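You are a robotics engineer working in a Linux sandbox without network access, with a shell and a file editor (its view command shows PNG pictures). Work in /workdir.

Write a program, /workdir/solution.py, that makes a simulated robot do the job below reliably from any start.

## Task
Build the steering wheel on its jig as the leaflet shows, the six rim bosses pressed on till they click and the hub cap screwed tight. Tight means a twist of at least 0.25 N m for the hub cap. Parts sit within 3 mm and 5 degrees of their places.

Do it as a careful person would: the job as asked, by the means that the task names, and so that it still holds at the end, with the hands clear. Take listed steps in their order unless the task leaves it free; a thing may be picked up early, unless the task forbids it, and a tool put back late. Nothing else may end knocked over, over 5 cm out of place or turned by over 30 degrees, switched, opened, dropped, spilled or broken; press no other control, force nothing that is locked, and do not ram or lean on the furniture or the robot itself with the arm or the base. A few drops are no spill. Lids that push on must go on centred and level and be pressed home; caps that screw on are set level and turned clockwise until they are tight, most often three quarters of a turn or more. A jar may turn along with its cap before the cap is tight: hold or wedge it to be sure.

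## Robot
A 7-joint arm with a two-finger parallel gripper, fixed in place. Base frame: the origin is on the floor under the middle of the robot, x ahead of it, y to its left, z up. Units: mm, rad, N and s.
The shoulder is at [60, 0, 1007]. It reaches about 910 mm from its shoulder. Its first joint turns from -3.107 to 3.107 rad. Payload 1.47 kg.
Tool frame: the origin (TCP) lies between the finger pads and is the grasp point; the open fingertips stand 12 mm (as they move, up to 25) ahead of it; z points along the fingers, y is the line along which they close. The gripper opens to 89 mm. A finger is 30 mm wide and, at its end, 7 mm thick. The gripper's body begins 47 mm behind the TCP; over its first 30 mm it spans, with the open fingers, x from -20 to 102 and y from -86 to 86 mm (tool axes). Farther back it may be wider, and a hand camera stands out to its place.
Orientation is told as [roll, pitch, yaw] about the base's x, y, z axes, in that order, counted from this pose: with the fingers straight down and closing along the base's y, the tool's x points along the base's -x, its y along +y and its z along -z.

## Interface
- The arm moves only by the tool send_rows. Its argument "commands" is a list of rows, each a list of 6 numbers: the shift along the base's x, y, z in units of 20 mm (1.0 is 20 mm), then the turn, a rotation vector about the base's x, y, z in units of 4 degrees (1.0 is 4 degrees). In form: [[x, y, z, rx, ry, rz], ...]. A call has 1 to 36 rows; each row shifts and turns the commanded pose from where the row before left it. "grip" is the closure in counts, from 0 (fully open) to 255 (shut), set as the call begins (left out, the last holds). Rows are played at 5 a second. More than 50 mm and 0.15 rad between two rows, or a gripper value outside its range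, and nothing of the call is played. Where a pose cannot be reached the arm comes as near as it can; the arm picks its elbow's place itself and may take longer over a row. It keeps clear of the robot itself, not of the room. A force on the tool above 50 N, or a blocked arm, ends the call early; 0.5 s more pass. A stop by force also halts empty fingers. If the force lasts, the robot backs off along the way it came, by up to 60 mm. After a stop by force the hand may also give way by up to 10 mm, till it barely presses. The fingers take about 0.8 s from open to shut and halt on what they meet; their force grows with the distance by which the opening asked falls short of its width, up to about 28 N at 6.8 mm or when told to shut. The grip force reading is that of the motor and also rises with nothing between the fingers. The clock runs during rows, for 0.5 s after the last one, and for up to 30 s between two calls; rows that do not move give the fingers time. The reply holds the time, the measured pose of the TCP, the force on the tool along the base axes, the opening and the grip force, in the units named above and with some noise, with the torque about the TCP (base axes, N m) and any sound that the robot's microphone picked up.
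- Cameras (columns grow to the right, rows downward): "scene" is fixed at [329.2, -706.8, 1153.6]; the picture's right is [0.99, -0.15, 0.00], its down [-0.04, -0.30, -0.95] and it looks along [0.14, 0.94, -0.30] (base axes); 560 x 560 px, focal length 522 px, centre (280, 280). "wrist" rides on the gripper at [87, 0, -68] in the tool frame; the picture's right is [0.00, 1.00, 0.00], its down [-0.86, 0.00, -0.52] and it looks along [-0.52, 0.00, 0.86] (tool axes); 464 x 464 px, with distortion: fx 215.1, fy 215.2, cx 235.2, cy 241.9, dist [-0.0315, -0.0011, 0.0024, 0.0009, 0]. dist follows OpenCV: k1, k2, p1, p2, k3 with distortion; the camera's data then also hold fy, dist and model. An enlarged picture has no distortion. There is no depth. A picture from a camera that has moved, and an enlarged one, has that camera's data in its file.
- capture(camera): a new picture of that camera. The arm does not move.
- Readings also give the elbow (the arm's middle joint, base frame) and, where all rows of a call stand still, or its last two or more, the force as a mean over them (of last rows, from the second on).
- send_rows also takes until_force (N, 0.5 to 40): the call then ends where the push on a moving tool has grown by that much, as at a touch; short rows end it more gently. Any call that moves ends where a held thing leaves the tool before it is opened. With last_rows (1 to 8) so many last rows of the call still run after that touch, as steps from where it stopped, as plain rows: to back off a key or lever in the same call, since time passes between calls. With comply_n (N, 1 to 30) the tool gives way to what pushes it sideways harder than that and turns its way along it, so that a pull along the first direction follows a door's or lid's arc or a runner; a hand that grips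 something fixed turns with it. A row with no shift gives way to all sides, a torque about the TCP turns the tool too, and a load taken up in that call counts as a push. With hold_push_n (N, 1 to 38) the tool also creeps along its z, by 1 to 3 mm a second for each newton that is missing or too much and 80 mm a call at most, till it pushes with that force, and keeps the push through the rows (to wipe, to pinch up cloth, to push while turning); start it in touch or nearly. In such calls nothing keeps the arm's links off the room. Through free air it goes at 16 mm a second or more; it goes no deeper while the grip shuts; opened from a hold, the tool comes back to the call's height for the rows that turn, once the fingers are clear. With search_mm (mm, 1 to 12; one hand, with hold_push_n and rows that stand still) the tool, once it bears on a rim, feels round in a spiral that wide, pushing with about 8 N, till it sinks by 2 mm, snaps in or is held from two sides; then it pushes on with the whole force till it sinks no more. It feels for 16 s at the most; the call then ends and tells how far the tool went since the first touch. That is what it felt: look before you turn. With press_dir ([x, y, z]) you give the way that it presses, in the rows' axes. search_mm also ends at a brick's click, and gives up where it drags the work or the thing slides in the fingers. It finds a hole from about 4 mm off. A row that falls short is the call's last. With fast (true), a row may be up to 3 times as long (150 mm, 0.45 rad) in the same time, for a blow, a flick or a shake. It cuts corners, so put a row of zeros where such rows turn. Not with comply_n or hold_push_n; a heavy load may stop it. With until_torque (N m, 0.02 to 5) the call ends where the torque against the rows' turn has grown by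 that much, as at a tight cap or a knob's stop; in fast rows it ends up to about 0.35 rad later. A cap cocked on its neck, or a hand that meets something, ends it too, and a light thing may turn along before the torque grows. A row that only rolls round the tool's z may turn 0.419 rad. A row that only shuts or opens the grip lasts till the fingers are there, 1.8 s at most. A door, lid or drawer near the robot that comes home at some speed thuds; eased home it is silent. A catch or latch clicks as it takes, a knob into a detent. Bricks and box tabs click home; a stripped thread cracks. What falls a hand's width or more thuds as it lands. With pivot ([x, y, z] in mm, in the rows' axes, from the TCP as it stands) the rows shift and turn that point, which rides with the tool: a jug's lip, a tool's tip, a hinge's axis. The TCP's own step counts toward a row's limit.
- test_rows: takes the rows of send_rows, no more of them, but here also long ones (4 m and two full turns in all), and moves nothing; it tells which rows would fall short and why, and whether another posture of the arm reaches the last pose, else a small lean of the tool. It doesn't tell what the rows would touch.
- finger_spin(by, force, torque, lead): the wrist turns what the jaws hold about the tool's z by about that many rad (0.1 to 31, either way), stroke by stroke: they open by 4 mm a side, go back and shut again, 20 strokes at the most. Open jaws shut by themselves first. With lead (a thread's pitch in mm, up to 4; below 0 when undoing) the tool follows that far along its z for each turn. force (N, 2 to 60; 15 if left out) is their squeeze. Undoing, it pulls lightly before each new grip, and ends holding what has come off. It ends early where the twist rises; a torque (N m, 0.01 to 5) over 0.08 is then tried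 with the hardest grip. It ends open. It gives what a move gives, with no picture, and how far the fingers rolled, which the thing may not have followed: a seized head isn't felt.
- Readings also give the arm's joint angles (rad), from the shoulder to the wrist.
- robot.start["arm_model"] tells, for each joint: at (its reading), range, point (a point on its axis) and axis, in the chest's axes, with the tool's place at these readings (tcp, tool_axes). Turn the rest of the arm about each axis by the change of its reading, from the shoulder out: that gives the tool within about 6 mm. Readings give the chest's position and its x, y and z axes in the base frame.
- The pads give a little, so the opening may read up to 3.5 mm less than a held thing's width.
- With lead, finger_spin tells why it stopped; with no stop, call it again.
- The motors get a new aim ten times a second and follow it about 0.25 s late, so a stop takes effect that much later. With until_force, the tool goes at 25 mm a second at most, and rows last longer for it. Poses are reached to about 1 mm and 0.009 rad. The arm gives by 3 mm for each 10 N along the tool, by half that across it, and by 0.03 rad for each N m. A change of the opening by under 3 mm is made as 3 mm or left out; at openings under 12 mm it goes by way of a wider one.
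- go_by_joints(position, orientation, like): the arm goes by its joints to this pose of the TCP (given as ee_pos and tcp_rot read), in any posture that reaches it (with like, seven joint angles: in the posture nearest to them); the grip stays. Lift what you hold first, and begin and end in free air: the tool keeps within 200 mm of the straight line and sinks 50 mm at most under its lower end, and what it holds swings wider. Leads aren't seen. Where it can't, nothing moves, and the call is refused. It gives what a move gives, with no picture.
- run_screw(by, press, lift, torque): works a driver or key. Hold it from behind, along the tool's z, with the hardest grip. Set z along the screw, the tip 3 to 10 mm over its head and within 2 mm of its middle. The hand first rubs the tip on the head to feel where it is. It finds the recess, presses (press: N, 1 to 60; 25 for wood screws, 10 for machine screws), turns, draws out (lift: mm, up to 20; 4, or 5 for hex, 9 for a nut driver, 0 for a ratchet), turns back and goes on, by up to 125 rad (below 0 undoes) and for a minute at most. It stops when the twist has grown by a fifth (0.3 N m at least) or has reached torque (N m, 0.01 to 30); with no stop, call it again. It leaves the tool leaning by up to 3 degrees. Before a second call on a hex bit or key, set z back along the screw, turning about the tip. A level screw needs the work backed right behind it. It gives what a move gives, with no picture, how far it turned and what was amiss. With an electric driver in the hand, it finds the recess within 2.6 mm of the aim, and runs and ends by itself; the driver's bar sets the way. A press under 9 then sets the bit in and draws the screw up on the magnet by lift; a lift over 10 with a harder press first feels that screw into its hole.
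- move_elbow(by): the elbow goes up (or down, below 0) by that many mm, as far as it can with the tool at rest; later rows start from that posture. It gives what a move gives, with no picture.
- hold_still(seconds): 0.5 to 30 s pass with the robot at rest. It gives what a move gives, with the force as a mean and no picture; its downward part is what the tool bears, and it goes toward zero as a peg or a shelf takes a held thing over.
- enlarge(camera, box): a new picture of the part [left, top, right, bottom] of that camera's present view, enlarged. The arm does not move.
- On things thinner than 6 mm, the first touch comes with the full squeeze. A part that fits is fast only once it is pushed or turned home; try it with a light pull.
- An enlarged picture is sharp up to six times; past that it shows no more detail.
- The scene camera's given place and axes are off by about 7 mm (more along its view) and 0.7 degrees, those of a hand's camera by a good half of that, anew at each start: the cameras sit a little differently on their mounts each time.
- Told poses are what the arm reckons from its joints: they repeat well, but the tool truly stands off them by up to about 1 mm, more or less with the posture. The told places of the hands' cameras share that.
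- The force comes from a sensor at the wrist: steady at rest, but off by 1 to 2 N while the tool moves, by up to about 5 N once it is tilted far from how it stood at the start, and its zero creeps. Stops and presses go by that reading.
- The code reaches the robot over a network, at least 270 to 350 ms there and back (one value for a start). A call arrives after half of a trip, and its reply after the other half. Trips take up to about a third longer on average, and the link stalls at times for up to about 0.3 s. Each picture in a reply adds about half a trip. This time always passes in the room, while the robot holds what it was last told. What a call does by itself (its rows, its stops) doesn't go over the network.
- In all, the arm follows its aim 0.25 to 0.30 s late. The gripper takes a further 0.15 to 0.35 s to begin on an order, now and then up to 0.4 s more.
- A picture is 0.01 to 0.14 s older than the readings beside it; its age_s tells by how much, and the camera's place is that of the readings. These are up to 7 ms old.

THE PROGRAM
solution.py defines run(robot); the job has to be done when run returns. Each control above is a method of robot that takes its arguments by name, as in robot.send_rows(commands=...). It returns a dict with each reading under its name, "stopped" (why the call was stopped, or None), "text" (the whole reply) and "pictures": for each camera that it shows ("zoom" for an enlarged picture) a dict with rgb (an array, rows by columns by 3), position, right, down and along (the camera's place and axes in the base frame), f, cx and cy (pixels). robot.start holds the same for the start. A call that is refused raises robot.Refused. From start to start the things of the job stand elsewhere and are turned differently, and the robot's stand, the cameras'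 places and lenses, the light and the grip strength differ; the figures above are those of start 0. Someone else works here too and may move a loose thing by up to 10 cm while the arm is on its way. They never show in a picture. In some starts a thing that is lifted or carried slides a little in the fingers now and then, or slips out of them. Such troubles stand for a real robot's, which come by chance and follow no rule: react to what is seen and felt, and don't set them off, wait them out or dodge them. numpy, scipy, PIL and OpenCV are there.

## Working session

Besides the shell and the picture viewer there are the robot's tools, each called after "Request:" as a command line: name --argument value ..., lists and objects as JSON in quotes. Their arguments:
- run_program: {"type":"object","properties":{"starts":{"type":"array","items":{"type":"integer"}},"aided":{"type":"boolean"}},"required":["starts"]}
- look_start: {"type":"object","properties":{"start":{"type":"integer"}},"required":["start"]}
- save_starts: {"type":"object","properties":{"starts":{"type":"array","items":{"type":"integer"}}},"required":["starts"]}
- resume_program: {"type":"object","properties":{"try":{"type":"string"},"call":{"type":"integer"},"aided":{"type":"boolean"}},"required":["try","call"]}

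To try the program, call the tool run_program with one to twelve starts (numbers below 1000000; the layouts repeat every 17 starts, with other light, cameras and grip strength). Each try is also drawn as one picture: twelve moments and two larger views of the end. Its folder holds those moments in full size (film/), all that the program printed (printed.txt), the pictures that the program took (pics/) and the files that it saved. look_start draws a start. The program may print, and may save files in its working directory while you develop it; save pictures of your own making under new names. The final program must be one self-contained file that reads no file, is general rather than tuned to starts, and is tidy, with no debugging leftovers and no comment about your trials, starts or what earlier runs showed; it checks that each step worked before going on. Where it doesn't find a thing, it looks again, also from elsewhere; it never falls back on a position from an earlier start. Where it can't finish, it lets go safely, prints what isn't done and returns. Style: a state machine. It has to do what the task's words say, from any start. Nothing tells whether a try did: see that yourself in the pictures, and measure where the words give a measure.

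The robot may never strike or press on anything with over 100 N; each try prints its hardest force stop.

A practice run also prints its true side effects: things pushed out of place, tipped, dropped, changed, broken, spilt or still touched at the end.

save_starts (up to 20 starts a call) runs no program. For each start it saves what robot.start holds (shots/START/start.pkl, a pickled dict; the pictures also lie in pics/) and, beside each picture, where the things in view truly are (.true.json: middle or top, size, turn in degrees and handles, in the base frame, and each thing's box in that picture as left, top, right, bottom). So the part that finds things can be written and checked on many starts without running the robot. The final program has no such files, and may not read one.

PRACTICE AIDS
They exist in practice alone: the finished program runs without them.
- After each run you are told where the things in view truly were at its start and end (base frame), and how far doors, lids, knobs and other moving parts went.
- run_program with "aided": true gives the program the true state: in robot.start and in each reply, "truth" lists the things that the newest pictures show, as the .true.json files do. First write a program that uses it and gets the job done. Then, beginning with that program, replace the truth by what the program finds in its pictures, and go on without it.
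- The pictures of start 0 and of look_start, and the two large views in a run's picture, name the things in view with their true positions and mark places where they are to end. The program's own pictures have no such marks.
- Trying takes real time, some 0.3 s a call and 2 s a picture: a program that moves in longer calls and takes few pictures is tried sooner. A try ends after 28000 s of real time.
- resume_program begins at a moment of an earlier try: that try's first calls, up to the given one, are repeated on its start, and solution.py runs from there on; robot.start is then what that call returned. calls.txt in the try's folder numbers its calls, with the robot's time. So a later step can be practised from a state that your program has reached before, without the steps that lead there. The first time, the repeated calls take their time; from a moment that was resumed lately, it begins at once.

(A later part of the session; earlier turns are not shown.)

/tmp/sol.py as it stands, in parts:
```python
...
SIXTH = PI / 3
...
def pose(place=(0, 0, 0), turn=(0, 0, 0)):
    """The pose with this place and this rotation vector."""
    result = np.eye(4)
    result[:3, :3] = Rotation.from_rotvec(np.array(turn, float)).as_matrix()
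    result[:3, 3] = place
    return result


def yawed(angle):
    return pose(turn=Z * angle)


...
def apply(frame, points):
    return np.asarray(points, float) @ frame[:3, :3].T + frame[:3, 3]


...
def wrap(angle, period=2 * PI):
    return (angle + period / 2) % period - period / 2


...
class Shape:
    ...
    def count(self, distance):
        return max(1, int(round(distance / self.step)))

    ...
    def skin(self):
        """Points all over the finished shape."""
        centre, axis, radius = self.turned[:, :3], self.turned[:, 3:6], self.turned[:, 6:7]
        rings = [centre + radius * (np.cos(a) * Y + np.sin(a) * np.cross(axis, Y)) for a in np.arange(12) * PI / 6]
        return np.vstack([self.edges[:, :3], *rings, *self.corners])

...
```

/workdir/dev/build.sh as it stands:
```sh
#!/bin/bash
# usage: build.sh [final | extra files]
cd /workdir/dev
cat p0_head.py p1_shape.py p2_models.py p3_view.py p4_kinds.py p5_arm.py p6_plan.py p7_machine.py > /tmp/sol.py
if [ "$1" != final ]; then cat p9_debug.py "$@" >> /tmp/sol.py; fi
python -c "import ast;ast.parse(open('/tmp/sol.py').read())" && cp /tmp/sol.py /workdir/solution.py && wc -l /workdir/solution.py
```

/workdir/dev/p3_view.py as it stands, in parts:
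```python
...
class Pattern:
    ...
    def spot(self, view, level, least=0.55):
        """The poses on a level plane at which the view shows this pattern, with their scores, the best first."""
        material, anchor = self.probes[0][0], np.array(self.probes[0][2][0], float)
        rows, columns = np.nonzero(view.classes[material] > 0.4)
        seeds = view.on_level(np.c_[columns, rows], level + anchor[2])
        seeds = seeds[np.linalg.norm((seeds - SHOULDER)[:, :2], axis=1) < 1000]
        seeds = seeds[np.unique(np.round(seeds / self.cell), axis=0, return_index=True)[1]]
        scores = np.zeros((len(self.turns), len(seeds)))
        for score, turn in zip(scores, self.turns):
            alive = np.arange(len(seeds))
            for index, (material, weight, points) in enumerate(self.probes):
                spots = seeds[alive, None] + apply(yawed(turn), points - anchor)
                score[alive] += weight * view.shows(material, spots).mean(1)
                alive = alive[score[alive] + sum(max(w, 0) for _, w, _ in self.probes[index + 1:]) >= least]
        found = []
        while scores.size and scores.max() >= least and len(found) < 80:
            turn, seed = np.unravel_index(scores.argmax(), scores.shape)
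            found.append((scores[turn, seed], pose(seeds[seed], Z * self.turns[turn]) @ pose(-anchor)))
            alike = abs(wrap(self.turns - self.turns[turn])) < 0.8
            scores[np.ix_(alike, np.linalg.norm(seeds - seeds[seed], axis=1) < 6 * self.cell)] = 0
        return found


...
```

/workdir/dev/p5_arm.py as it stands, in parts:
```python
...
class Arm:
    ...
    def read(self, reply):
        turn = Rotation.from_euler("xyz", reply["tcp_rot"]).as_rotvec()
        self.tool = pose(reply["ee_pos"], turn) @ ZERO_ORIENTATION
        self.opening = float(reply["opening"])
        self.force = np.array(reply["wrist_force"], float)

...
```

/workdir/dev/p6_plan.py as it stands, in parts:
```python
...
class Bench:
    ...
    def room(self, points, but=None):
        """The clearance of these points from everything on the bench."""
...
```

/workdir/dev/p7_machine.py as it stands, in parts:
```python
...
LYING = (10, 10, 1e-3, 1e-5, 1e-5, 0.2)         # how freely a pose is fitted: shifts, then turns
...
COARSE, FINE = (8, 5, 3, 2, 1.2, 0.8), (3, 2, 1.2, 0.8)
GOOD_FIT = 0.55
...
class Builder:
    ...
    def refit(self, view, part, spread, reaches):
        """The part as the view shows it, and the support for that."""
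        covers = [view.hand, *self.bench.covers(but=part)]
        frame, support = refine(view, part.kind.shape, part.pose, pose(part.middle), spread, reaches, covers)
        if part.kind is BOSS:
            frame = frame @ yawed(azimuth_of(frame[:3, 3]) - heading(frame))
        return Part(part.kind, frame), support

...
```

```bash
cd /workdir/dev; cat p6_plan.py; cat p9_debug.py x_few.py dry.py
```

```text
# ---------------------------------------------------------------- planning

HOVER = 70.0            # how far the hand stands back from a grasp to look
TRAVEL_HEIGHT = 60.0    # over the bench; the wheel and all loose parts are lower
TILTS = np.radians([0, 5, 9, 13, 17, 21, 25, 30, 35, 40, 45])


@dataclass
class Grasp:
    part: Part
    tool: np.ndarray
    width: float
    opening: int
    cost: float

    @property
    def hover(self):
        return self.tool @ pose(-Z * HOVER)


@dataclass
class Seat:
    """A free place on the wheel, as a pose in the jig's frame."""
    index: int
    pose: np.ndarray
    cost: float


class Bench:
    """What is known of the bench, and the plans that follow from it."""

    def __init__(self):
        self.jig = self.leaflet = None
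        self.wheel = Shape()
        self.wheel.add(JIG, np.eye(4))
        self.filled = {kind: set() for kind in KINDS}
        self.loose = []
        self.ground = []

    @property
    def level(self):
        return self.jig[2, 3]

    def due(self):
        """The kind of part that the leaflet asks for next."""
        return next((kind for kind in KINDS if len(self.filled[kind]) < len(kind.seats)), None)

    def unaccounted(self, kind):
        return len(kind.seats) > len(self.filled[kind]) + sum(part.kind is kind for part in self.loose)

    def could_lie(self, part, view):
        """Whether a part that seems to be there is neither a known thing nor a drawing on the leaflet."""
        middle = part.middle[None]
        if self.leaflet is not None:
            into = inverse(self.leaflet)
            if LEAFLET.hides(apply(into, middle), (into @ view.camera)[:3, 3], 0)[0]:
                return False
        around = middle + ring(part.kind.size + 12, -10, 16)
        on_bench = np.maximum(view.shows("grey", around), view.shows("tan", around)).mean() > 0.4
        return on_bench and self.unaccounted(part.kind) and radius_of(part.middle) < 930 and self.room(middle) > 6

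    def fill(self, kind, seat):
        self.filled[kind].add(seat.index)
        self.wheel.add(kind.shape, seat.pose)

    def in_the_way(self, part):
        """Whether the part lies where the handle of a spoke is still to come."""
        skin = apply(inverse(self.jig) @ part.pose, part.kind.shape.skin)
        for index in set(range(6)) - self.filled[SPOKE]:
            x, y, _ = apply(yawed(-index * SIXTH), skin).T
            if ((x > 120) & (x < 182) & (abs(y) < 19)).any():
                return True
        return False

    def covers(self, but=None):
        """All that may hide a thing in a picture."""
        things = [(self.wheel, self.jig, 0.0)] + [(p.kind.shape, p.pose, 0.0) for p in self.loose if p is not but]
        return things + ([] if self.leaflet is None else [(LEAFLET, self.leaflet, 0.0)])

    def room_above(self, points):
        """The clearance, beyond a safe margin, from the leaflet and from the robot's own column."""
        room = np.linalg.norm((points - SHOULDER)[:, :2], axis=1).min() - 95
        if self.leaflet is not None:
            room = min(room, LEAFLET.clearance(apply(inverse(self.leaflet), points)) - 12)
        return room

    def room(self, points, but=None):
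        """The clearance of these points from everything on the bench."""
        room, low = self.room_above(points) + 4, points[points[:, 2] < self.level + 75]
        things = [(self.wheel, self.jig, self.jig[:3, 3], 175)]
        things += [(p.kind.shape, p.pose, p.middle, p.kind.size) for p in self.loose if p is not but]
        for shape, frame, middle, size in things:
            near = low[np.linalg.norm(low - middle, axis=1) < size + 30]
            room = min(room, shape.clearance(apply(inverse(frame), near), 22.0) if len(near) else 30.0)
        return room

    def hand_room(self, tool, opening, but=None):
        return self.room(apply(tool, hand_points(opening)), but)

    def grasps_at(self, part, site, angle, z):
        """Grasps with the fingers along z: wide or narrow on their way in, as deep as the bench allows or shallower."""
        contact, tip, floor = apply(part.pose, site.point), fingertip(site.width), self.level + site.floor
        y = unit(np.cross(z, part.pose[:3, :3] @ (*polar(1.0, angle + PI / 2), 0)))
        tool = np.eye(4)
        tool[:3, :3] = np.c_[np.cross(y, z), y, z]
        rise, depth = tool[2, 0], site.point[2] - site.tip_height
        from_corner = (contact[2] - floor) / (abs(rise) - z[2]) if abs(rise) > 0.05 else 15.0
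        tool[:3, 3] = contact - tool[:3, :3] @ (np.sign(rise) * min(from_corner - 15, 0), 0, tip - depth)
        if not reachable(tool, 3):
            return
        skin = apply(inverse(tool) @ part.pose, part.kind.shape.skin)
        between = skin[(abs(skin[:, 0]) < 17) & (skin[:, 2] < tip) & (skin[:, 2] > tip - 45), 1]
        if not len(between) or np.ptp(between) > site.width + 11:
            return
        tool = tool @ pose(Y * (between.min() + between.max()) / 2)
        cost = site.cost + 10 * lean(tool) + 5 * abs(y[2]) + 0.3 * abs(station_of(tool)[3])
        for spare in (16, 8):
            opening = int(np.ptp(between) + spare)
            lowest = min(apply(tool, hand_points(width))[:, 2].min() for width in (opening, round(site.width)))
            least = max(floor - lowest, 0) / -z[2]
            for back in (least, least + 4, least + 9.5):
                if depth - back >= 2.5:
                    penalty = 8 / (depth - back) - 8 / depth + (16 - spare) / 12
                    yield Grasp(part, tool @ pose(-Z * back), site.width, opening, cost + penalty)

    def grasps(self, part, site, tilts):
        """The grasps within reach that meet nothing else, from the least tilt away from the robot on."""
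        outward = azimuth_of(apply(part.pose, site.point))
        square = outward + wrap(heading(part.pose) + site.angles[0] - outward, PI / 2)
        for tilt in tilts:
            ways = [outward, square] if tilt and abs(square - outward) > 0.05 else [outward]
            found = [grasp for way in ways for angle in site.angles
                     for grasp in self.grasps_at(part, site, angle, np.array([*polar(np.sin(tilt), way), -np.cos(tilt)]))]
            for grasp in sorted(found, key=lambda g: g.cost):
                steps = [(grasp.tool @ pose(-Z * back), grasp.opening) for back in (0, 12, 25, 45)]
                if (reachable(grasp.tool) and reachable(grasp.hover, 2)
                        and all(self.hand_room(*step, part) > 2.5 for step in steps + [(grasp.hover, FULLY_OPEN)])):
                    yield grasp

    def seat_for(self, kind, held, width):
        """The best free seat for a part that lies so in the hand."""
        seats = []
        for index in set(range(len(kind.seats))) - self.filled[kind]:
            for spin in np.arange(24 if kind.round else 1) * PI / 12:
                seat = kind.seats[index] @ yawed(spin)
                tool = self.jig @ seat @ inverse(held)
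                if reachable(tool) and lean(tool) < 0.3 and tool[2, 2] < 0:
                    seats.append(Seat(index, seat, abs(station_of(tool)[3])))
        for seat in sorted(seats, key=lambda s: s.cost):
            tool = self.jig @ seat.pose @ inverse(held)
            if (min(self.hand_room(tool, round(width + spare)) for spare in (0, 14)) > 0
                    and self.hand_room(tool @ pose(-Z * HOVER), FULLY_OPEN) > 3):
                return seat
        return None

    def fitting_grasp(self, part):
        """The best grasp by which the part can go straight to a seat."""
        best = None
        for grasp in islice(self.grasps(part, part.kind.sites[0], TILTS[:3]), 2 if part.kind.round else 6):
            seat = self.seat_for(part.kind, inverse(grasp.tool) @ part.pose, grasp.width)
            if seat:
                grasp.cost += seat.cost
                best = grasp if best is None or grasp.cost < best.cost else best
        return best

    def fetching_grasp(self, part):
        """A grasp that is only good enough to bring the part to a better place."""
        found = [next(self.grasps(part, site, TILTS), None) for site in part.kind.sites]
        return min(filter(None, found), key=lambda g: g.cost, default=None)

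    def parking_place(self, part, held, opening):
        """A free place on the bench, where a held part can be set down and then taken properly."""
        kind, ground = part.kind, ConvexHull(np.vstack(self.ground)[:, :2]).equations
        azimuth = azimuth_of(self.jig[:3, 3])
        spots = [from_station(azimuth + along / radius, radius, self.level)[:3, 3]
                 for radius in range(330, 650, 30) for along in range(-750, 751, 30)]
        for spot in sorted(spots, key=lambda spot: length(spot - part.middle) + 0.5 * radius_of(spot)):
            for turn in sorted(np.arange(-6, 6) * PI / 6, key=abs):
                parked = Part(kind, pose(spot, Z * (heading(part.pose) + turn)) @ pose(-kind.middle * (1, 1, 0)))
                tool = parked.pose @ inverse(held)
                if ((parked.hull[:, :2] @ ground[:, :2].T + ground[:, 2]).max() < 0 and reachable(tool, -8)
                        and np.linalg.norm((parked.hull - self.jig[:3, 3])[:, :2], axis=1).min() > 200
                        and self.room(apply(parked.pose, kind.shape.skin[::4])) >= 22
                        and self.hand_room(tool, opening) > 6 and self.hand_room(tool @ pose(-Z * HOVER), opening) > 6
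                        and (kind is not self.due() or self.fitting_grasp(parked))):
                    return parked.pose
        return None

    def route(self, start, end, points):
        """Tool poses from start to end: up, round the robot's column and clear of the leaflet, and down."""
        first, last = station_of(start), station_of(end)
        last[0] = first[0] + wrap(last[0] - first[0])
        for station, tool in ((first, start), (last, end)):
            station[2] += max(self.level + TRAVEL_HEIGHT - apply(tool, points)[:, 2].min(), 0)
        best = (-np.inf, [])
        for limit in (2000, 620, 540, 460, 380):
            inward = [np.minimum(station, (np.inf, limit, np.inf, np.inf, np.inf, np.inf)) for station in (first, last)]
            stations, poses = [first, *inward, last], [from_station(*first)]
            for a, b in zip(stations[:-1], stations[1:]):
                change = b - a
                distance = length((change[0] * max(a[1], b[1]), change[1], change[2]))
                count = int(np.ceil(max(distance / 45, length((change[0] + change[3], *change[4:])) / 0.135)))
                poses += [from_station(*(a + change * (k + 1) / count)) for k in range(count)]
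            room = min(min(self.room_above(apply(tool, points)), 0) - 100 * (not reachable(tool, 6)) for tool in poses)
            best = max(best, (room, poses), key=lambda option: option[0])
            if room >= 0:
                break
        if best[0] < -8:
            raise Setback("there is no free way for the hand")
        return best[1] + [end]


# ================================================================ DEVELOPMENT HOOKS
import sys as _sys, time as _time, pickle as _pickle, traceback as _tb
np.set_printoptions(suppress=True, precision=2, linewidth=200)
_N = {"call": 0, "fit": 0, "t0": _time.time(), "clock": 0, "state": ""}
_call0, _refine0, _fit0 = Arm.call, refine, fit
_LAST = {}


def _call(self, name, **k):
    r = _call0(self, name, **k)
    _N["call"] += 1
    _N["clock"] = r.get("clock", _N["clock"])
    if name not in ("enlarge", "capture"):
        opts = {a: b for a, b in k.items() if a not in ("commands", "like", "orientation", "position")}
        extra = [l for l in r["text"].split("\n") if not l.startswith(("chest", "elbow", "joint", "clock", "ee_pos", "tcp_rot", "wrist_force", "moment", "opening", "finger_force", "mean force"))]
        print(f"   #{_N['call']} t{_N['clock']:.0f} {name[:5]} {len(k.get('commands', []))} {opts} p{np.array(r['ee_pos'])} F{np.array(r['wrist_force'])} Mz{r['moment'][2]} op{r['opening']} q7 {r['joint angles'][6]} {' | '.join(extra)[:400].replace('the force on the tool changed by as much as was asked; the commanded pose now lies on the row', 'TOUCH').replace("'s line, as far along as the tool got", "")}")
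    return r


def _fit(sights, spread, reaches, start=None):
    x = _fit0(sights, spread, reaches, start)
    _LAST["s"], _LAST["x"] = sights, x
    if len(sights) > 1:
        print("   calib", np.round(x, 4).tolist(), [round(s.support(x), 2) for s in sights])
    return x


def _refine(view, shape, frame, about, spread, reaches, covers):
    f, sup = _refine0(view, shape, frame, about, spread, reaches, covers)
    _N["fit"] += 1
    x, s = _LAST["x"], _LAST["s"][0]
    name = next((k.name.split()[-1] for k in KINDS if k.shape is shape), "wheel")
    print(f"   fit{_N['fit']} {name} sup {sup:.2f} n{len(s.points)} d{x[:3]} r{np.degrees(x[3:])} at{f[:3, 3]}")
    im = np.clip((view.rgb / 255.0) ** 0.75 * 255, 0, 255).astype(np.uint8)
    if len(s.points):
        px, m = s.place(x)[0], abs(s.misses(x))
        for p, t, e, sc in zip(px, s.trust, m, s.scale):
            cv2.circle(im, tuple(np.round(p * 16).astype(int).tolist()), 12, (0, 255, 0) if t > 0 and e < max(0.6, 1 / sc) else (255, 0, 255), -1, cv2.LINE_AA, 4)
    cv2.putText(im, f"{_N['fit']} {_N['state']} {sup:.2f}", (4, 16), 0, 0.55, (255, 255, 0), 2)
    cv2.imwrite(f"fit{_N['fit']:04d}.jpg", im[..., ::-1])
    return f, sup


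_move0 = Arm.move


def _move(self, *a, **k):
    _move0(self, *a, **k)
    print("      err", (self.tool - self.aim)[:3, 3], np.degrees(turn_between(self.aim, self.tool)))


Arm.call, refine, fit, Arm.move = _call, _refine, _fit, _move


def _wrap_state(name):
    inner = getattr(Builder, name)

    def outer(self):
        _N["state"] = name
        g = self.grasp
        info = ""
        if name == "look":
            info = f"{g.part.kind.name} at {g.part.middle} r{radius_of(g.part.middle):.0f} fetch {self.fetching} lean {np.degrees(lean(g.tool)):.0f} twist {station_of(g.tool)[3]:.2f} open {g.opening} site {apply(inverse(g.part.pose) @ g.tool, Z * fingertip(g.width))}"
        if name == "insert":
            info = f"seat {self.seat.index} twist {station_of(self.arm.tool)[3]:.2f}"
        print(f"== {name} real {_time.time() - _N['t0']:.0f} {info}")
        try:
            return inner(self)
        except Setback:
            raise
        except Exception:
            _tb.print_exc(file=_sys.stdout)
            raise
    setattr(Builder, name, outer)


for _s in State:
    if _s is not State.DONE:
        _wrap_state(_s.name.lower())
_due0 = Bench.due
def _due(self):
    for kind, n in ((SPOKE, 2), (CAP, 1)):
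        if len(self.filled[kind]) < n:
            return kind
Bench.due = _due
import sys,time,json,pickle; sys.path.insert(0,'/workdir/dev')
for f in ('p0_head','p1_shape','p2_models','p3_view','p4_kinds','p5_arm','p6_plan'): exec(open(f'/workdir/dev/{f}.py').read())
np.set_printoptions(suppress=True,precision=2)
def layout(i):
    s=pickle.load(open(f'/workdir/shots/{i}/start.pkl','rb')); B=Bench()
    vs,vw=View(s['pictures']['scene']),View(s['pictures']['wrist'])
    Js=JIG_PATTERN.spot(vs,740)[0][1]; Jw=JIG_PATTERN.spot(vw,740,0.5); B.jig=Jw[0][1] if Jw else shifted(Js,(-12,-12,0))
    Lw=LEAFLET_PATTERN.spot(vw,740); B.leaflet=Lw[0][1] if Lw else shifted(LEAFLET_PATTERN.spot(vs,740)[0][1],1.5*(B.jig-Js)[:3,3])
    for cam in ('scene','wrist'):
        for t in json.load(open(f'/workdir/shots/{i}/pics/000_{cam}.true.json'))['things']:
            k={'wheel spoke':SPOKE,'rim segment':SEGMENT,'rim boss':BOSS,'hub cap':CAP}.get(t['name'])
            if not k: continue
            yaw=np.radians(t.get('yaw',0))
            if k is BOSS: yaw=azimuth_of(t['centre'])
            P=Part(k,pose((*t['centre'][:2],740),Z*yaw)@pose(-X*{SPOKE:96,SEGMENT:103.7}.get(k,0)))
            if all(length(P.middle-q.middle)>10 for q in B.loose): B.loose.append(P)
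    B.ground=[p.hull for p in B.loose]+[apply(B.jig,JIG.hull)]
    return B
SEGOFF=0
if __name__=='__main__':
  for i in map(int,sys.argv[1:]):
    B=layout(i); t0=time.time(); log=[]; here=from_station(azimuth_of(B.jig[:3,3]),450,1000)
    while B.due():
        k=B.due(); parts=[p for p in B.loose if p.kind is k]
        if not parts:
            B.filled[k]=set(range(6)); continue
        way=[p for p in B.loose if B.in_the_way(p) and p.kind is not k]
        if way: parts=way; k=way[0].kind; log.append('WAY')
        G=[] if way else [g for g in map(B.fitting_grasp,parts) if g]
        if G:
            g=min(G,key=lambda g:g.cost); held=inverse(g.tool)@g.part.pose; B.loose.remove(g.part); seat=B.seat_for(k,held,g.width)
            end=B.jig@seat.pose@inverse(held)
            n=len(B.route(here,g.hover,hand_points(89)))+len(B.route(g.tool,end,np.vstack([hand_points(30),apply(held,k.shape.hull)])))
            B.fill(k,seat); here=end; log.append(f'{k.name[4] if k is not SPOKE else "S"}{n}')
        else:
            G=[g for g in map(B.fetching_grasp,parts) if g]
            if not G: log.append(f'NO GRASP {k.name} '+str([round(radius_of(p.middle)) for p in parts])); B.loose=[p for p in B.loose if p.kind is not k]; continue
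            g=min(G,key=lambda g:g.cost); held=inverse(g.tool)@g.part.pose; B.loose.remove(g.part)
            P=B.parking_place(g.part,held,g.opening); st=station_of(g.tool)
            c=apply(inverse(held),(0,0,20))
            log.append(f'[{k.name} r{radius_of(g.part.middle):.0f} tilt{np.degrees(lean(g.tool)):.0f} roll{np.degrees(np.arcsin(g.tool[2,1])):.0f} tw{st[3]:.1f} at{c.round()} op{g.opening}'+(' NO PARK]' if P is None else f' ->r{radius_of(Part(k,P).middle):.0f}]'))
            if P is not None:
                B.route(here,g.hover,hand_points(89)); B.route(g.tool,P@inverse(held),np.vstack([hand_points(30),apply(held,k.shape.hull)])); B.loose.append(Part(k,P))
    print(i,'%.1fs'%(time.time()-t0),' '.join(log))
```

```bash
cd /workdir/dev; cat p7_machine.py
```

```text
# ---------------------------------------------------------------- the state machine

class State(Enum):
    FIND_JIG = auto()
    CALIBRATE = auto()
    SURVEY = auto()
    CHOOSE = auto()
    LOOK = auto()
    GRIP = auto()
    CARRY = auto()
    PARK = auto()
    INSERT = auto()
    PRESS = auto()
    TIGHTEN = auto()
    CHECK = auto()
    INSPECT = auto()
    RECOVER = auto()
    GIVE_UP = auto()
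    DONE = auto()


LYING = (10, 10, 1e-3, 1e-5, 1e-5, 0.2)         # how freely a pose is fitted: shifts, then turns
ANYHOW = (5, 5, 5, 0.1, 0.1, 0.1)
IN_HAND = (4, 1.5, 4, 0.05, 0.15, 0.04)
COARSE, FINE = (8, 5, 3, 2, 1.2, 0.8), (3, 2, 1.2, 0.8)
GOOD_FIT = 0.55
MOST_SETBACKS = 40


def refine(view, shape, frame, about, spread, reaches, covers):
    """Fits a shape's pose by shifts and turns in the frame 'about'; gives the pose and its support."""
    local, camera = inverse(about) @ frame, inverse(view.camera) @ about
    sight = Sight(view, shape, lambda x: camera @ pose(x[:3], x[3:]) @ local, covers)
    x = fit([sight], spread, reaches)
    return about @ pose(x[:3], x[3:]) @ local, sight.support(x)


class Builder:
    def __init__(self, robot):
        self.arm, self.bench = Arm(robot), Bench()
        self.calibrated = False
        self.setbacks = 0
        self.grasp = self.held = self.seat = None
        self.fetching = False

    def run(self):
        state = State.FIND_JIG
        while state is not State.DONE:
            try:
                state = getattr(self, state.name.lower())()
            except Setback as setback:
                print(f"{state.name}: {setback}")
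                self.setbacks += 1
                if state is State.GIVE_UP:
                    break
                state = State.RECOVER if self.setbacks <= MOST_SETBACKS else State.GIVE_UP
        self.report()

    def report(self):
        for kind in KINDS:
            missing = len(kind.seats) - len(self.bench.filled[kind])
            print(f"{kind.name}: " + (f"NOT DONE, {missing} of {len(kind.seats)} not fitted" if missing else "done"))

    # ---- helpers

    def travel(self, tool, opening=None):
        points = hand_points(round(max(self.arm.opening, opening or 0)))
        if self.held is not None:
            points = np.vstack([points, apply(self.held, self.grasp.part.kind.shape.hull)])
        self.arm.move(*self.bench.route(self.arm.aim, tool, points), opening=opening)

    def refit(self, view, part, spread, reaches):
        """The part as the view shows it, and the support for that."""
        covers = [view.hand, *self.bench.covers(but=part)]
        frame, support = refine(view, part.kind.shape, part.pose, pose(part.middle), spread, reaches, covers)
        if part.kind is BOSS:
            frame = frame @ yawed(azimuth_of(frame[:3, 3]) - heading(frame))
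        return Part(part.kind, frame), support

    def scan(self):
        """Notes the loose parts in view that aren't known yet; each is proved in an enlarged picture."""
        bench, view = self.bench, self.arm.look()
        found = [(score, Part(kind, frame)) for kind in KINDS if bench.unaccounted(kind)
                 for score, frame in kind.pattern.spot(view, bench.level, 0.65)]
        found = [part for _, part in sorted(found, key=lambda pair: -pair[0]) if bench.could_lie(part, view)]
        while found:
            first = found[0]
            rivals = [part for part in found if length(part.middle - first.middle) < 0.6 * first.kind.size]
            tries = [Part(p.kind, p.pose @ yawed(turn)) for p in rivals[:4] for turn in p.kind.unseen_turns]
            close = self.arm.look(padded(np.vstack([part.hull for part in tries]), 10))
            best, support = max((self.refit(close, part, LYING, COARSE) for part in tries), key=lambda pair: pair[1])
            if support > GOOD_FIT:
                bench.loose.append(best)
                bench.ground.append(best.hull)
            found = [part for part in found if part not in rivals and bench.could_lie(part, view)]

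    def sense_hold(self, view):
        """Measures anew how the part lies in the hand."""
        kind, tool = self.grasp.part.kind, view.tool
        about = tool @ pose(Z * 17)
        frame, support = refine(view, kind.shape, tool @ self.held, about, IN_HAND, (5, *FINE), [view.hand])
        if support < GOOD_FIT:
            raise Setback(f"the {kind.name} isn't seen in the hand")
        self.held = inverse(tool) @ frame

    def held_part(self):
        return Part(self.grasp.part.kind, self.arm.tool @ self.held)

    def let_go(self):
        self.arm.grip(self.grasp.width + 14)
        self.held = None
        self.arm.move(self.arm.aim @ pose(-Z * 12), self.arm.aim @ pose(-Z * HOVER))

    # ---- states

    def find_jig(self):
        """Finds the jig in the fixed camera's picture, or else by looking round, and then from above."""
        arm, bench = self.arm, self.bench
        scene = View(arm.call("capture", camera="scene")["pictures"]["scene"])
        rough = [frame for _, frame in JIG_PATTERN.spot(scene, BENCH_GUESS)[:1]]
        azimuths = [azimuth_of(frame[:3, 3]) for frame in rough]
        for azimuth in azimuths + [azimuth_of(arm.tool[:3, 3]) + turn for turn in (0, 0.6, -0.6, 1.2, -1.2)]:
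            arm.swing_to(from_station(azimuth, 400, BENCH_GUESS + 300, pitch=0.3))
            found = JIG_PATTERN.spot(arm.look(), BENCH_GUESS, 0.7)
            if found:
                bench.jig = found[0][1]
                for _, leaflet in LEAFLET_PATTERN.spot(scene, BENCH_GUESS)[:len(rough)]:
                    bench.leaflet = shifted(leaflet, (bench.jig - rough[0])[:3, 3])
                return State.CALIBRATE
        print("The jig is not to be seen.")
        return State.GIVE_UP

    def calibrate(self):
        """Fits the jig and the camera's true place to views from all sides; a light touch gives the height."""
        arm, bench = self.arm, self.bench
        views = []
        for twist in (2.4, 1.2, 0.0, -1.2, -2.4):
            self.travel(pointing_down(bench.jig[:3, 3] + Z * 140, twist) @ pose(X * 15), FULLY_OPEN)
            views.append(arm.look(apply(bench.jig, JIG.hull)))

        def adjust(height_spread, reaches):
            jig, correction = bench.jig, arm.correction
            sights = [Sight(view, JIG, lambda x, told=view.told: inverse(told @ correction @ pose(x[4:7], x[7:]))
                            @ jig @ pose(x[:3], Z * x[3]), [view.hand]) for view in views]
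            x = fit(sights, (15, 15, height_spread, 0.1, 6, 6, 6, 0.012, 0.012, 0.012), reaches)
            bench.jig, arm.correction = jig @ pose(x[:3], Z * x[3]), correction @ pose(x[4:7], x[7:])
            for view in views:
                view.camera = view.told @ arm.correction
            return min(sight.support(x) for sight in sights)

        adjust(10, (14, 10, 7, 5, 3))
        if adjust(10, FINE) < GOOD_FIT:
            raise Setback("the jig doesn't match its pictures")
        spot = min(apply(bench.jig, ring(100, PLATE_TOP, 6, SIXTH / 2)), key=radius_of)
        touch = pointing_down(spot + Z * fingertip(0), 0.0)
        self.travel(shifted(touch, Z * 60), 0)
        arm.move(shifted(touch, Z * 25))
        if not arm.feel(shifted(touch, -Z * 25), 5, pace=2.5)["stopped"]:
            raise Setback("the jig's plate wasn't felt")
        bench.jig = shifted(bench.jig, Z * (arm.tool[2, 3] - touch[2, 3]))
        adjust(1e-3, COARSE)
        if adjust(1e-3, FINE) < GOOD_FIT:
            raise Setback("the jig's height doesn't match its pictures")
        bench.ground.append(apply(bench.jig, JIG.hull))
        self.calibrated = True
        self.travel(from_station(azimuth_of(bench.jig[:3, 3]), 420, bench.level + 300, pitch=0.85), FULLY_OPEN)
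        for _, leaflet in LEAFLET_PATTERN.spot(arm.look(), bench.level, 0.6)[:1]:
            bench.leaflet = leaflet
        return State.SURVEY

    def survey(self):
        """Looks over the bench from one place after another, till all parts are accounted for."""
        bench = self.bench
        middle = azimuth_of(bench.jig[:3, 3])
        stations = [(turn, 450, 310, 0.0, 0.4) for turn in (0, 0.45, 0.9, -0.45, -0.9)]
        stations += [(turn, 350, 260, 0.0, 0.0) for turn in (-1.3, -0.8, 0, 0.8, 1.3)]
        stations += [(turn, 520, 260, 0.0, 0.65) for turn in (0.9, 0.5, -0.5, -0.9)]
        for turn, radius, height, twist, pitch in stations:
            if not any(map(bench.unaccounted, KINDS)):
                break
            self.travel(from_station(middle + turn, radius, bench.level + height, twist, pitch=pitch), FULLY_OPEN)
            self.scan()
        if not any(part.kind is bench.due() for part in bench.loose):
            print(f"No further {bench.due().name} is to be found.")
            return State.GIVE_UP
        return State.CHOOSE

    def choose(self):
        """Picks the next part and its grasp: one that can be fitted at once, or else one to be brought nearer."""
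        bench, kind = self.bench, self.bench.due()
        if kind is None:
            return State.INSPECT
        parts = [part for part in bench.loose if part.kind is kind]
        if not parts:
            return State.SURVEY
        blocking = [part for part in bench.loose if bench.in_the_way(part)]
        for candidates, self.fetching in (([p for p in blocking if p in parts], False), (blocking, True),
                                          (parts, False), (parts, True)):
            plan = bench.fetching_grasp if self.fetching else bench.fitting_grasp
            self.grasp = min(filter(None, map(plan, candidates)), key=lambda grasp: grasp.cost, default=None)
            if self.grasp:
                return State.LOOK
        raise Setback(f"no {kind.name} can be gripped")

    def look(self):
        """Measures the chosen part from close by, since it may have been moved."""
        bench, grasp = self.bench, self.grasp
        self.travel(grasp.hover, FULLY_OPEN)
        part, support = self.refit(self.arm.look(padded(grasp.part.hull, 10)), grasp.part, LYING, (5, *FINE))
        if support < GOOD_FIT:
            print(f"The {part.kind.name} isn't where it was.")
            bench.loose.remove(grasp.part)
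            self.scan()
            return State.CHOOSE
        change = np.linalg.norm(part.hull - grasp.part.hull, axis=1).max()
        grasp.tool = part.pose @ inverse(grasp.part.pose) @ grasp.tool
        grasp.part.pose = part.pose
        fits = reachable(grasp.tool, 2) and bench.hand_room(grasp.tool, grasp.opening, grasp.part) > 1.5
        return State.GRIP if fits and change < 6 else State.CHOOSE

    def grip(self):
        arm, grasp = self.arm, self.grasp
        kind = grasp.part.kind
        arm.move(grasp.tool @ pose(-Z * 30), opening=grasp.opening, pace=14)
        arm.feel(grasp.tool, 6)
        if length((arm.tool - grasp.tool)[:3, 3]) > 2.5:
            raise Setback(f"the fingers met something on their way to the {kind.name}")
        arm.grip(0)
        if abs(arm.opening - grasp.width) > 4:
            raise Setback(f"the fingers closed to {arm.opening:.0f} mm, which is not on the {kind.name}")
        self.bench.loose.remove(grasp.part)
        self.held = inverse(arm.tool) @ grasp.part.pose
        arm.move(shifted(arm.aim, Z * 8), shifted(arm.aim, Z * 32), pace=12)
        return State.CARRY

    def carry(self):
        """Checks the hold and takes the part to above its seat."""
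        bench, kind = self.bench, self.grasp.part.kind
        self.sense_hold(self.arm.look(padded(self.held_part().hull, 6)))
        self.seat = None if self.fetching else bench.seat_for(kind, self.held, self.grasp.width)
        if self.seat is None:
            return State.PARK
        goal = bench.jig @ self.seat.pose
        self.travel(shifted(goal, Z * (bench.level + TRAVEL_HEIGHT - goal[2, 3])) @ inverse(self.held))
        return State.INSERT

    def park(self):
        """Sets the held part down on a free place."""
        arm, bench, kind = self.arm, self.bench, self.grasp.part.kind
        place = bench.parking_place(self.held_part(), self.held, round(self.grasp.width + 14))
        if place is None:
            raise Setback(f"there is no room to set the {kind.name} down")
        self.travel(shifted(place, Z * 32) @ inverse(self.held))
        self.sense_hold(arm.look(padded(self.held_part().hull, 6)))
        arm.move(shifted(place, Z * 30) @ inverse(self.held))
        arm.feel(shifted(place, -Z * 3) @ inverse(self.held), 5, pace=3)
        self.let_go()
        part, support = self.refit(arm.look(padded(Part(kind, place).hull, 12)), Part(kind, place), LYING, COARSE)
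        if support > GOOD_FIT:
            bench.loose.append(part)
        return State.CHOOSE

    def insert(self):
        """Lines the part up with its seat, as seen in one picture with it, and lowers it by feel."""
        arm, bench, kind = self.arm, self.bench, self.grasp.part.kind
        for _ in range(4):
            seated = Part(kind, bench.jig @ self.seat.pose)
            view = arm.look(padded(np.vstack([self.held_part().hull, seated.hull]), max(40 - kind.size / 2, 10)))
            self.sense_hold(view)
            covers = [view.hand, (kind.shape, view.tool @ self.held, 1.5)]
            jig, support = refine(view, bench.wheel, bench.jig, pose(seated.middle), (1.5, 1.5, 1e-3, 1e-5, 1e-5, 0.005),
                                  FINE[1:], covers)
            goal = (jig if support > 0.4 else bench.jig) @ self.seat.pose
            above = shifted(goal, Z * (kind.entry + 4))
            miss = np.linalg.norm(self.held_part().hull - Part(kind, above).hull, axis=1).max()
            target = above @ inverse(self.held)
            if miss < 1.8:
                break
            arm.move(shifted(target, Z * max(arm.aim[2, 3] - target[2, 3] - 6, 0)), target, pace=10)
        arm.move(target)
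        if kind is BOSS:
            return State.PRESS
        arm.feel(shifted(target, -Z * (kind.entry + 6)), 10, pace=1.5)
        gap = self.held_part().middle[2] - seated.middle[2]
        if kind is CAP:
            return State.TIGHTEN
        if gap > 2:
            raise Setback(f"the {kind.name} stands {gap:.1f} mm over its seat")
        self.let_go()
        return State.CHECK

    def press(self):
        arm = self.arm
        arm.feel(shifted(arm.aim, -Z * 28), 36, pace=1.0)
        self.let_go()
        return State.CHECK

    def tighten(self):
        arm = self.arm
        arm.call("finger_spin", by=31.0, force=28, torque=0.4, lead=1.75)
        arm.aim = arm.tool
        arm.grip(0)
        arm.play([[0, 0, 0, 0, 0, -0.25]] * 12, arm.aim @ yawed(np.radians(12)), until_torque=0.35)
        arm.call("hold_still", seconds=0.5)
        self.let_go()
        return State.CHECK

    def check(self):
        """Proves in a picture that the part sits on its seat."""
        bench, kind = self.bench, self.grasp.part.kind
        seated = Part(kind, bench.jig @ self.seat.pose)
        self.arm.grip(FULLY_OPEN)
        part, support = self.refit(self.arm.look(padded(seated.hull, 8)), seated, ANYHOW, FINE)
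        if support < 0.45 or length(part.middle - seated.middle) > 3 or lean(part.pose) > 0.08:
            print(f"the {kind.name} isn't seen on its seat")
        bench.fill(kind, self.seat)
        return State.CHOOSE

    def inspect(self):
        self.travel(from_station(azimuth_of(self.bench.jig[:3, 3]), 400, self.bench.level + 220, pitch=0.3), FULLY_OPEN)
        self.arm.look(apply(self.bench.jig, self.bench.wheel.hull))
        return State.DONE

    def recover(self):
        return State.GIVE_UP

    def give_up(self):
        return State.DONE


def run(robot):
    Builder(robot).run()
```

View /workdir/start0/pics/000_scene.png

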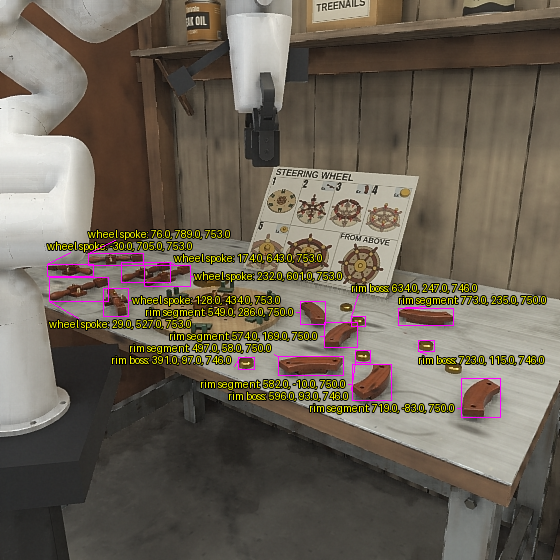

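```bash
cd /workdir; ls runs runs/009_start0 | head -40; tail -60 runs/008_start0/printed.txt | cut -c1-260
```

```text
runs:
002_start0
003_start0
004_start0
005_start0
006_start0
007_start0
008_start0
009_start0

runs/009_start0:
calls.txt
film
film.png
fit0001.jpg
fit0002.jpg
fit0003.jpg
fit0004.jpg
fit0005.jpg
fit0006.jpg
fit0007.jpg
fit0008.jpg
fit0009.jpg
fit0010.jpg
fit0011.jpg
fit0012.jpg
fit0013.jpg
fit0014.jpg
fit0015.jpg
fit0016.jpg
fit0017.jpg
fit0018.jpg
fit0019.jpg
fit0020.jpg
fit0021.jpg
fit0022.jpg
fit0023.jpg
fit0024.jpg
fit0025.jpg
fit0026.jpg
== look real 126 spoke at [230.7  599.39 752.77] r623 fetch False lean 0 twist -0.42 open 32 site [68.5 -0.   3. ]
   #96 t125 send_ 8 {'grip': 1} p[249.9 620.5 838.8] F[-0.1  0.2 -0.4] Mz0.0 op88.3 q7 0.19 
   fit130 spoke sup 0.96 n392 d[0.86 0.72 0.  ] r[ 0.   -0.    0.43] at[294.27 672.74 739.77]
== grip real 130 
   #98 t128 send_ 3 {'grip': 163} p[249.3 621.5 797.9] F[ 0.   0.  -0.8] Mz-0.01 op32.3 q7 0.175 
   #99 t131 send_ 8 {'until_force': 6} p[249.4 621.7 767.7] F[ 0.5 -0.1 -0.1] Mz0.0 op32.3 q7 0.152 
   #100 t133 send_ 1 {'grip': 254} p[249.6 621.5 767.7] F[ 0.4 -0.3  0. ] Mz0.0 op16.8 q7 0.152 
   #101 t134 send_ 4 {} p[249.8 621.4 799.6] F[ 0.   0.2 -0.8] Mz-0.01 op16.8 q7 0.166 
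== carry real 138 
   fit131 spoke sup 0.92 n221 d[ 0.28 -0.46 -0.52] r[ 0.32  0.31 -0.06] at[294.24 673.28 772.55]
   #103 t138 send_ 11 {} p[329.  280.3 827.6] F[-0.1  0.4 -1.1] Mz-0.01 op16.8 q7 -0.478 
== insert real 142 seat 2 twist 0.51
   fit132 spoke sup 0.89 n218 d[-0.15  0.57  0.14] r[-0.28 -0.17 -0.04] at[346.47 345.97 799.74]
   fit133 wheel sup 0.96 n383 d[-0.26  0.2  -0.  ] r[0.   0.   0.03] at[346.32 346.39 739.77]
   #105 t140 send_ 3 {} p[329.3 280.9 802.1] F[ 0.2 -0.1 -0.7] Mz-0.01 op16.8 q7 -0.569 
   fit134 spoke sup 0.91 n219 d[-0.11 -0.3  -0.43] r[ 0.04  0.11 -0.04] at[346.54 346.73 775.28]
   fit135 wheel sup 0.97 n257 d[-0.32  0.24  0.  ] r[0.   0.   0.03] at[346.25 346.43 739.77]
   #107 t142 send_ 1 {} p[328.4 281.1 802.1] F[-0.1  0.  -0.8] Mz0.0 op16.8 q7 -0.559 
   #108 t146 send_ 13 {'until_force': 10} p[328.9 281.2 785.5] F[-0.3 -0.2  0.2] Mz0.0 op16.8 q7 -0.648 stopped in row 13: the force on the tool changed by as much as was asked; the commanded pose now lies on the row's line, as far along as the tool got
   #109 t147 send_ 1 {'grip': 168} p[329.  281.2 785.5] F[-0.1  0.2 -0.6] Mz-0.01 op30.4 q7 -0.648 
   #110 t149 send_ 3 {} p[329.1 281.1 855.5] F[ 0.4 -0.3 -0.8] Mz0.0 op30.4 q7 -0.405 
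== check real 154 
   #111 t151 send_ 1 {'grip': 1} p[329.2 281.2 855.7] F[ 0.  -0.1 -0.7] Mz0.0 op88.3 q7 -0.4 
   fit136 spoke sup 0.92 n382 d[-0.25  0.53  0.42] r[ 0.21 -0.13  0.25] at[346.   346.86 758.57]
== choose real 156 
== look real 156 hub cap at [342.47 560.18 752.62] r627 fetch False lean 0 twist -0.16 open 47 site [ 0.  -0.   5.5]
   #113 t154 send_ 9 {'grip': 1} p[341.7 559.7 839.6] F[-0.1 -0.3 -1.1] Mz-0.01 op88.3 q7 -0.082 
   fit137 cap sup 0.87 n424 d[0.75 0.38 0.  ] r[-0.    0.   -0.51] at[343.22 560.56 739.77]
== grip real 159 
   #115 t157 send_ 3 {'grip': 121} p[343.2 559.8 800.4] F[-0.2 -0.1 -0.8] Mz0.0 op46.3 q7 -0.094 
   #116 t159 send_ 8 {'until_force': 6} p[343.4 560.1 769.9] F[ 0.5  0.1 -0.1] Mz-0.01 op46.3 q7 -0.096 
   #117 t161 send_ 1 {'grip': 254} p[343.2 560.2 769.9] F[-0.3 -1.  -0.1] Mz0.0 op31.2 q7 -0.094 
   #118 t163 send_ 4 {} p[343.8 560.1 802.2] F[-0.2  0.2 -3.6] Mz0.0 op31.2 q7 -0.093 
== carry real 168 
   fit138 cap sup 0.80 n279 d[0.01 0.21 0.09] r[-0.05 -0.6  -0.06] at[343.92 560.23 771.98]
   #120 t166 send_ 8 {} p[346.5 345.6 830.2] F[ 0.2 -0.1 -3.5] Mz0.0 op31.2 q7 -0.072 
== insert real 173 seat 0 twist -0.10
   fit139 cap sup 0.89 n273 d[-0.89  0.46  0.54] r[-0.48 -0.19 -0.02] at[346.49 344.75 799.45]
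   fit140 wheel sup 0.82 n404 d[-0.21  0.1   0.  ] r[-0.    0.   -0.05] at[346.41 346.28 739.77]
   #122 t168 send_ 2 {} p[346.7 346.  825.8] F[ 0.   0.  -3.7] Mz-0.01 op31.2 q7 -0.089 
   fit141 cap sup 0.87 n278 d[ 0.21 -0.32  0.1 ] r[ 0.14 -0.07 -0.1 ] at[346.64 345.9  794.95]
   fit142 wheel sup 0.86 n357 d[0.08 0.13 0.  ] r[-0.    0.   -0.02] at[346.7  346.3  739.77]
   #124 t170 send_ 1 {} p[346.9 347.2 825. ] F[ 0.   0.  -3.3] Mz-0.01 op31.2 q7 -0.091 
   #125 t173 send_ 13 {'until_force': 10} p[346.1 345.9 815.3] F[ 1.4  0.3 -4.1] Mz0.02 op31.2 q7 -0.112 stopped in row 10: the force on the tool changed by as much as was asked; the commanded pose now lies on the row's line, as far along as the tool got
== tighten real 183 
   #126 t193 finge 0 {'by': 6.0, 'force': 28, 'torque': 0.35, 'lead': 1.5} p[346.2 346.1 814.1] F[ 0.1  0.  -0.7] Mz-0.01 op48.0 q7 2.777 fingers rolled: 6.004 | strokes: 3
   #127 t224 finge 0 {'by': 6.0, 'force': 28, 'torque': 0.35, 'lead': 1.5} p[345.6 345.2 812.3] F[ 0.   0.2 -0.8] Mz0.0 op48.0 q7 2.623 fingers rolled: 6.004 | strokes: 3
   #128 t254 finge 0 {'by': 6.0, 'force': 28, 'torque': 0.35, 'lead': 1.5} p[345.8 346.1 811. ] F[ 0.3 -0.2 -0.6] Mz-0.02 op48.0 q7 2.386 fingers rolled: 6.004 | strokes: 3
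   #129 t256 send_ 1 {'grip': 126} p[345.8 346.1 811. ] F[ 0.3  0.1 -0.7] Mz-0.01 op44.8 q7 2.386 
   #130 t257 send_ 3 {} p[344.5 344.1 881. ] F[-0.1  0.3 -0.9] Mz0.0 op44.8 q7 2.395 
== check real 279 
   #131 t260 send_ 1 {'grip': 1} p[344.8 344.2 880.9] F[ 0.1  0.1 -0.5] Mz-0.01 op88.3 q7 2.393 
   fit143 cap sup 0.70 n433 d[ 0.06 -0.3   1.89] r[ 0.46 -0.24 -0.06] at[346.73 345.97 779.66]
== choose real 282 
== inspect real 282 
   #133 t265 send_ 20 {'grip': 1} p[313.7 308.4 960.4] F[-0.3  0.6 -0.2] Mz-0.04 op88.3 q7 0.101 
spoke: NOT DONE, 4 of 6 not fitted
rim segment: NOT DONE, 6 of 6 not fitted
rim boss: NOT DONE, 6 of 6 not fitted
hub cap: done
```

```bash
cd /workdir/dev; python - <<'E'
import re
def sub(f,a,b):
    s=open(f).read(); assert s.count(a)==1,(f,a,s.count(a)); open(f,'w').write(s.replace(a,b))
sub('p3_view.py','''            turn, seed = np.unravel_index(scores.argmax(), scores.shape)
            found.append((scores[turn, seed], pose(seeds[seed], Z * self.turns[turn]) @ pose(-anchor)))
            alike = abs(wrap(self.turns - self.turns[turn])) < 0.8
            scores[np.ix_(alike, np.linalg.norm(seeds - seeds[seed], axis=1) < 6 * self.cell)] = 0
''','''            best = scores.max()
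            turn, seed = np.unravel_index(scores.argmax(), scores.shape)
            change = wrap(self.turns - self.turns[turn])
            alike, near = abs(change) < 0.5, np.linalg.norm(seeds - seeds[seed], axis=1) < 6 * self.cell
            peak = np.maximum(scores[np.ix_(alike, near)] - best + 0.08, 0)
            place = np.average(seeds[near], 0, peak.sum(0))
            angle = self.turns[turn] + np.average(change[alike], 0, peak.sum(1))
            found.append((best, pose(place, Z * angle) @ pose(-anchor)))
            scores[np.ix_(abs(change) < 0.8, near)] = 0
''')
sub('p6_plan.py','''            x, y, _ = apply(yawed(-index * SIXTH), skin).T
            if ((x > 120) & (x < 182) & (abs(y) < 19)).any():''','''            x, y, z = apply(yawed(-index * SIXTH), skin).T
            if ((x > 120) & (x < 176) & (abs(y) < 13) & (z > 14)).any():''')
sub('p6_plan.py','''self.room(apply(parked.pose, kind.shape.skin[::4])) >= 22''','''self.room(apply(parked.pose, kind.shape.skin[::4])) > 16''')
sub('p7_machine.py','''            best, support = max((self.refit(close, part, LYING, COARSE) for part in tries), key=lambda pair: pair[1])
            if support > GOOD_FIT:
''','''            best, support = None, 0.0
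            for part in tries:
                best, support = max((best, support), self.refit(close, part, LYING, COARSE), key=lambda pair: pair[1])
                if support > SURE_FIT:
                    break
            if support > FAIR_FIT:
''')
sub('p7_machine.py','GOOD_FIT = 0.55\n','GOOD_FIT, FAIR_FIT, SURE_FIT = 0.55, 0.63, 0.78\n')
E
./build.sh
```

```text
1430 /workdir/solution.py
```

Request:
run_program --starts '[0]'

```text
start 0: the program ran to its end; ended at 236 s after 147 calls; force stops 0; side effects: wheel spoke is still touched; picture: runs/010_start0/film.png
truly, at the start (base frame, mm): wheel spoke middle [128.0, 434.0, 753.0], turned 108.0 degrees; wheel spoke middle [29.0, 527.0, 753.0], turned -134.0 degrees; wheel spoke middle [-30.0, 705.0, 753.0], turned -33.0 degrees; wheel spoke middle [232.0, 601.0, 753.0], turned -131.0 degrees; wheel spoke middle [174.0, 643.0, 753.0], turned -135.0 degrees; wheel spoke middle [76.0, 789.0, 753.0], turned -178.0 degrees; rim segment middle [582.0, -10.0, 750.0], turned -41.0 degrees; rim segment middle [549.0, 286.0, 750.0], turned 6.0 degrees; rim segment middle [497.0, 58.0, 750.0], turned 87.0 degrees; rim segment middle [574.0, 169.0, 750.0], turned 140.0 degrees; rim segment middle [773.0, 235.0, 750.0], turned -114.0 degrees; rim segment middle [719.0, -83.0, 750.0], turned 135.0 degrees; rim boss middle [596.0, 93.0, 746.0], turned 96.0 degrees; rim boss middle [391.0, 97.0, 746.0], turned 121.0 degrees; rim boss middle [723.0, 115.0, 746.0], turned 141.0 degrees; rim boss middle [634.0, 247.0, 746.0], turned 88.0 degrees
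truly, at the end (base frame, mm): wheel spoke middle [372.0, 439.0, 771.0], turned 75.0 degrees; wheel spoke middle [439.0, 371.0, 771.0], turned 15.0 degrees; wheel spoke middle [414.0, 280.0, 781.0], turned -44.0 degrees; wheel spoke middle [322.0, 255.0, 771.0], turned -105.0 degrees; wheel spoke middle [255.0, 322.0, 771.0], turned -165.0 degrees; wheel spoke middle [76.0, 789.0, 753.0], turned -178.0 degrees; rim segment middle [582.0, -10.0, 750.0], turned -41.0 degrees; rim segment middle [549.0, 286.0, 750.0], turned 6.0 degrees; rim segment middle [497.0, 58.0, 750.0], turned 87.0 degrees; rim segment middle [574.0, 169.0, 750.0], turned 140.0 degrees; rim segment middle [773.0, 235.0, 750.0], turned -114.0 degrees; rim segment middle [719.0, -83.0, 750.0], turned 135.0 degrees; rim boss middle [596.0, 93.0, 746.0], turned 96.0 degrees; rim boss middle [391.0, 97.0, 746.0], turned 121.0 degrees; rim boss middle [723.0, 115.0, 746.0], turned 141.0 degrees; rim boss middle [634.0, 247.0, 746.0], turned 88.0 degrees
 -0.9] Mz0.0 op30.4 q7 0.143 
      err [0.12 0.32 0.41] [ 0.06 -0.03  0.12]
== check real 222 
   #133 t209 send_ 1 {'grip': 1} p[412.9 364.5 854.7] F[ 0.   0.1 -0.9] Mz-0.01 op88.8 q7 0.145 
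   fit97 spoke sup 0.80 n410 d[ 0.69 -0.37  0.  ] r[1.45 0.42 0.5 ] at[347.42 345.38 757.9 ]
== choose real 225 
== look real 225 spoke at [-30.59 702.77 752.87] r709 fetch False lean 5 twist 0.84 open 34 site [61.45  0.59  3.42]
   #135 t215 send_ 20 {'grip': 1} p[-58.4 713.5 838.1] F[-0.3  0.2 -1. ] Mz-0.01 op88.8 q7 -0.963 
      err [-0.3  -0.09  0.22] [-0.11  0.1   0.12]
   fit98 spoke sup 0.85 n413 d[1.25 1.1  0.  ] r[-0.    0.    0.06] at[-110.39  755.23  739.87]
== grip real 230 
   #137 t218 send_ 3 {'grip': 158} p[-57.6 718.3 798.7] F[ 0.  -0.1 -0.5] Mz0.0 op33.6 q7 -0.963 
      err [-0.19  0.19  0.66] [-0.11  0.1  -0.05]
   #138 t220 send_ 8 {'until_force': 6} p[-57.9 720.5 769.5] F[ 0.3  0.2 -0.1] Mz0.0 op33.6 q7 -0.96 
   #139 t222 send_ 1 {'grip': 254} p[-58.2 720.7 768.9] F[ 0.3 -0.2  0. ] Mz-0.01 op18.1 q7 -0.96 
   #140 t224 send_ 4 {} p[-58.1 720.8 801.2] F[ 0.3 -0.1 -0.8] Mz-0.01 op18.1 q7 -0.951 
      err [-0.28  0.11  1.05] [-0.11  0.1  -0.05]
== carry real 238 
   fit99 spoke sup 0.86 n233 d[ 0.4  -0.8  -1.58] r[-2.15 -0.25  0.31] at[-110.24  755.75  773.38]
   #142 t229 send_ 20 {} p[391.4 302.2 829.1] F[ 0.6  0.  -0.5] Mz-0.01 op18.1 q7 -1.845 
      err [-0.15  0.03  1.75] [-0.49  0.23  0.08]
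== insert real 247 seat 0 twist 1.63
   fit100 spoke sup 0.92 n225 d[-0.28 -0.05  0.24] r[-0.49 -0.41 -0.07] at[346.9  346.22 800.78]
   fit101 wheel sup 0.83 n770 d[ 0.04 -0.3  -0.  ] r[ 0.  -0.   0.1] at[346.52 345.8  739.87]
   #144 t231 send_ 3 {} p[391.4 302.  803.7] F[ 0.1  0.3 -1.1] Mz-0.01 op18.1 q7 -1.93 
      err [-0.17 -0.06  1.09] [-0.18  0.08 -0.09]
   fit102 spoke sup 0.89 n226 d[ 0.25  0.02 -0.2 ] r[-0.49  0.23 -0.09] at[346.41 346.27 776.19]
   fit103 wheel sup 0.88 n507 d[ 0.11 -0.44 -0.  ] r[-0.   -0.    0.12] at[346.57 345.64 739.87]
   #146 t233 send_ 1 {} p[391.3 302.5 804. ] F[ 0.1  0.1 -1. ] Mz-0.01 op18.1 q7 -1.92 
      err [-0.55  0.61  1.6 ] [-0.23 -0.11  0.04]
   #147 t236 send_ 13 {'until_force': 10} p[390.8 302.  796.2] F[ 0.2 -0.1 -0.7] Mz-0.01 op18.1 q7 -1.948 stopped in row 9: TOUCH
INSERT: the spoke stands 10.7 mm over its seat
== recover real 257 
== give_up real 257 
spoke: NOT DONE, 2 of 6 not fitted
rim segment: NOT DONE, 6 of 6 not fitted
rim boss: NOT DONE, 6 of 6 not fitted
hub cap: NOT DONE, 1 of 1 not fitted
```

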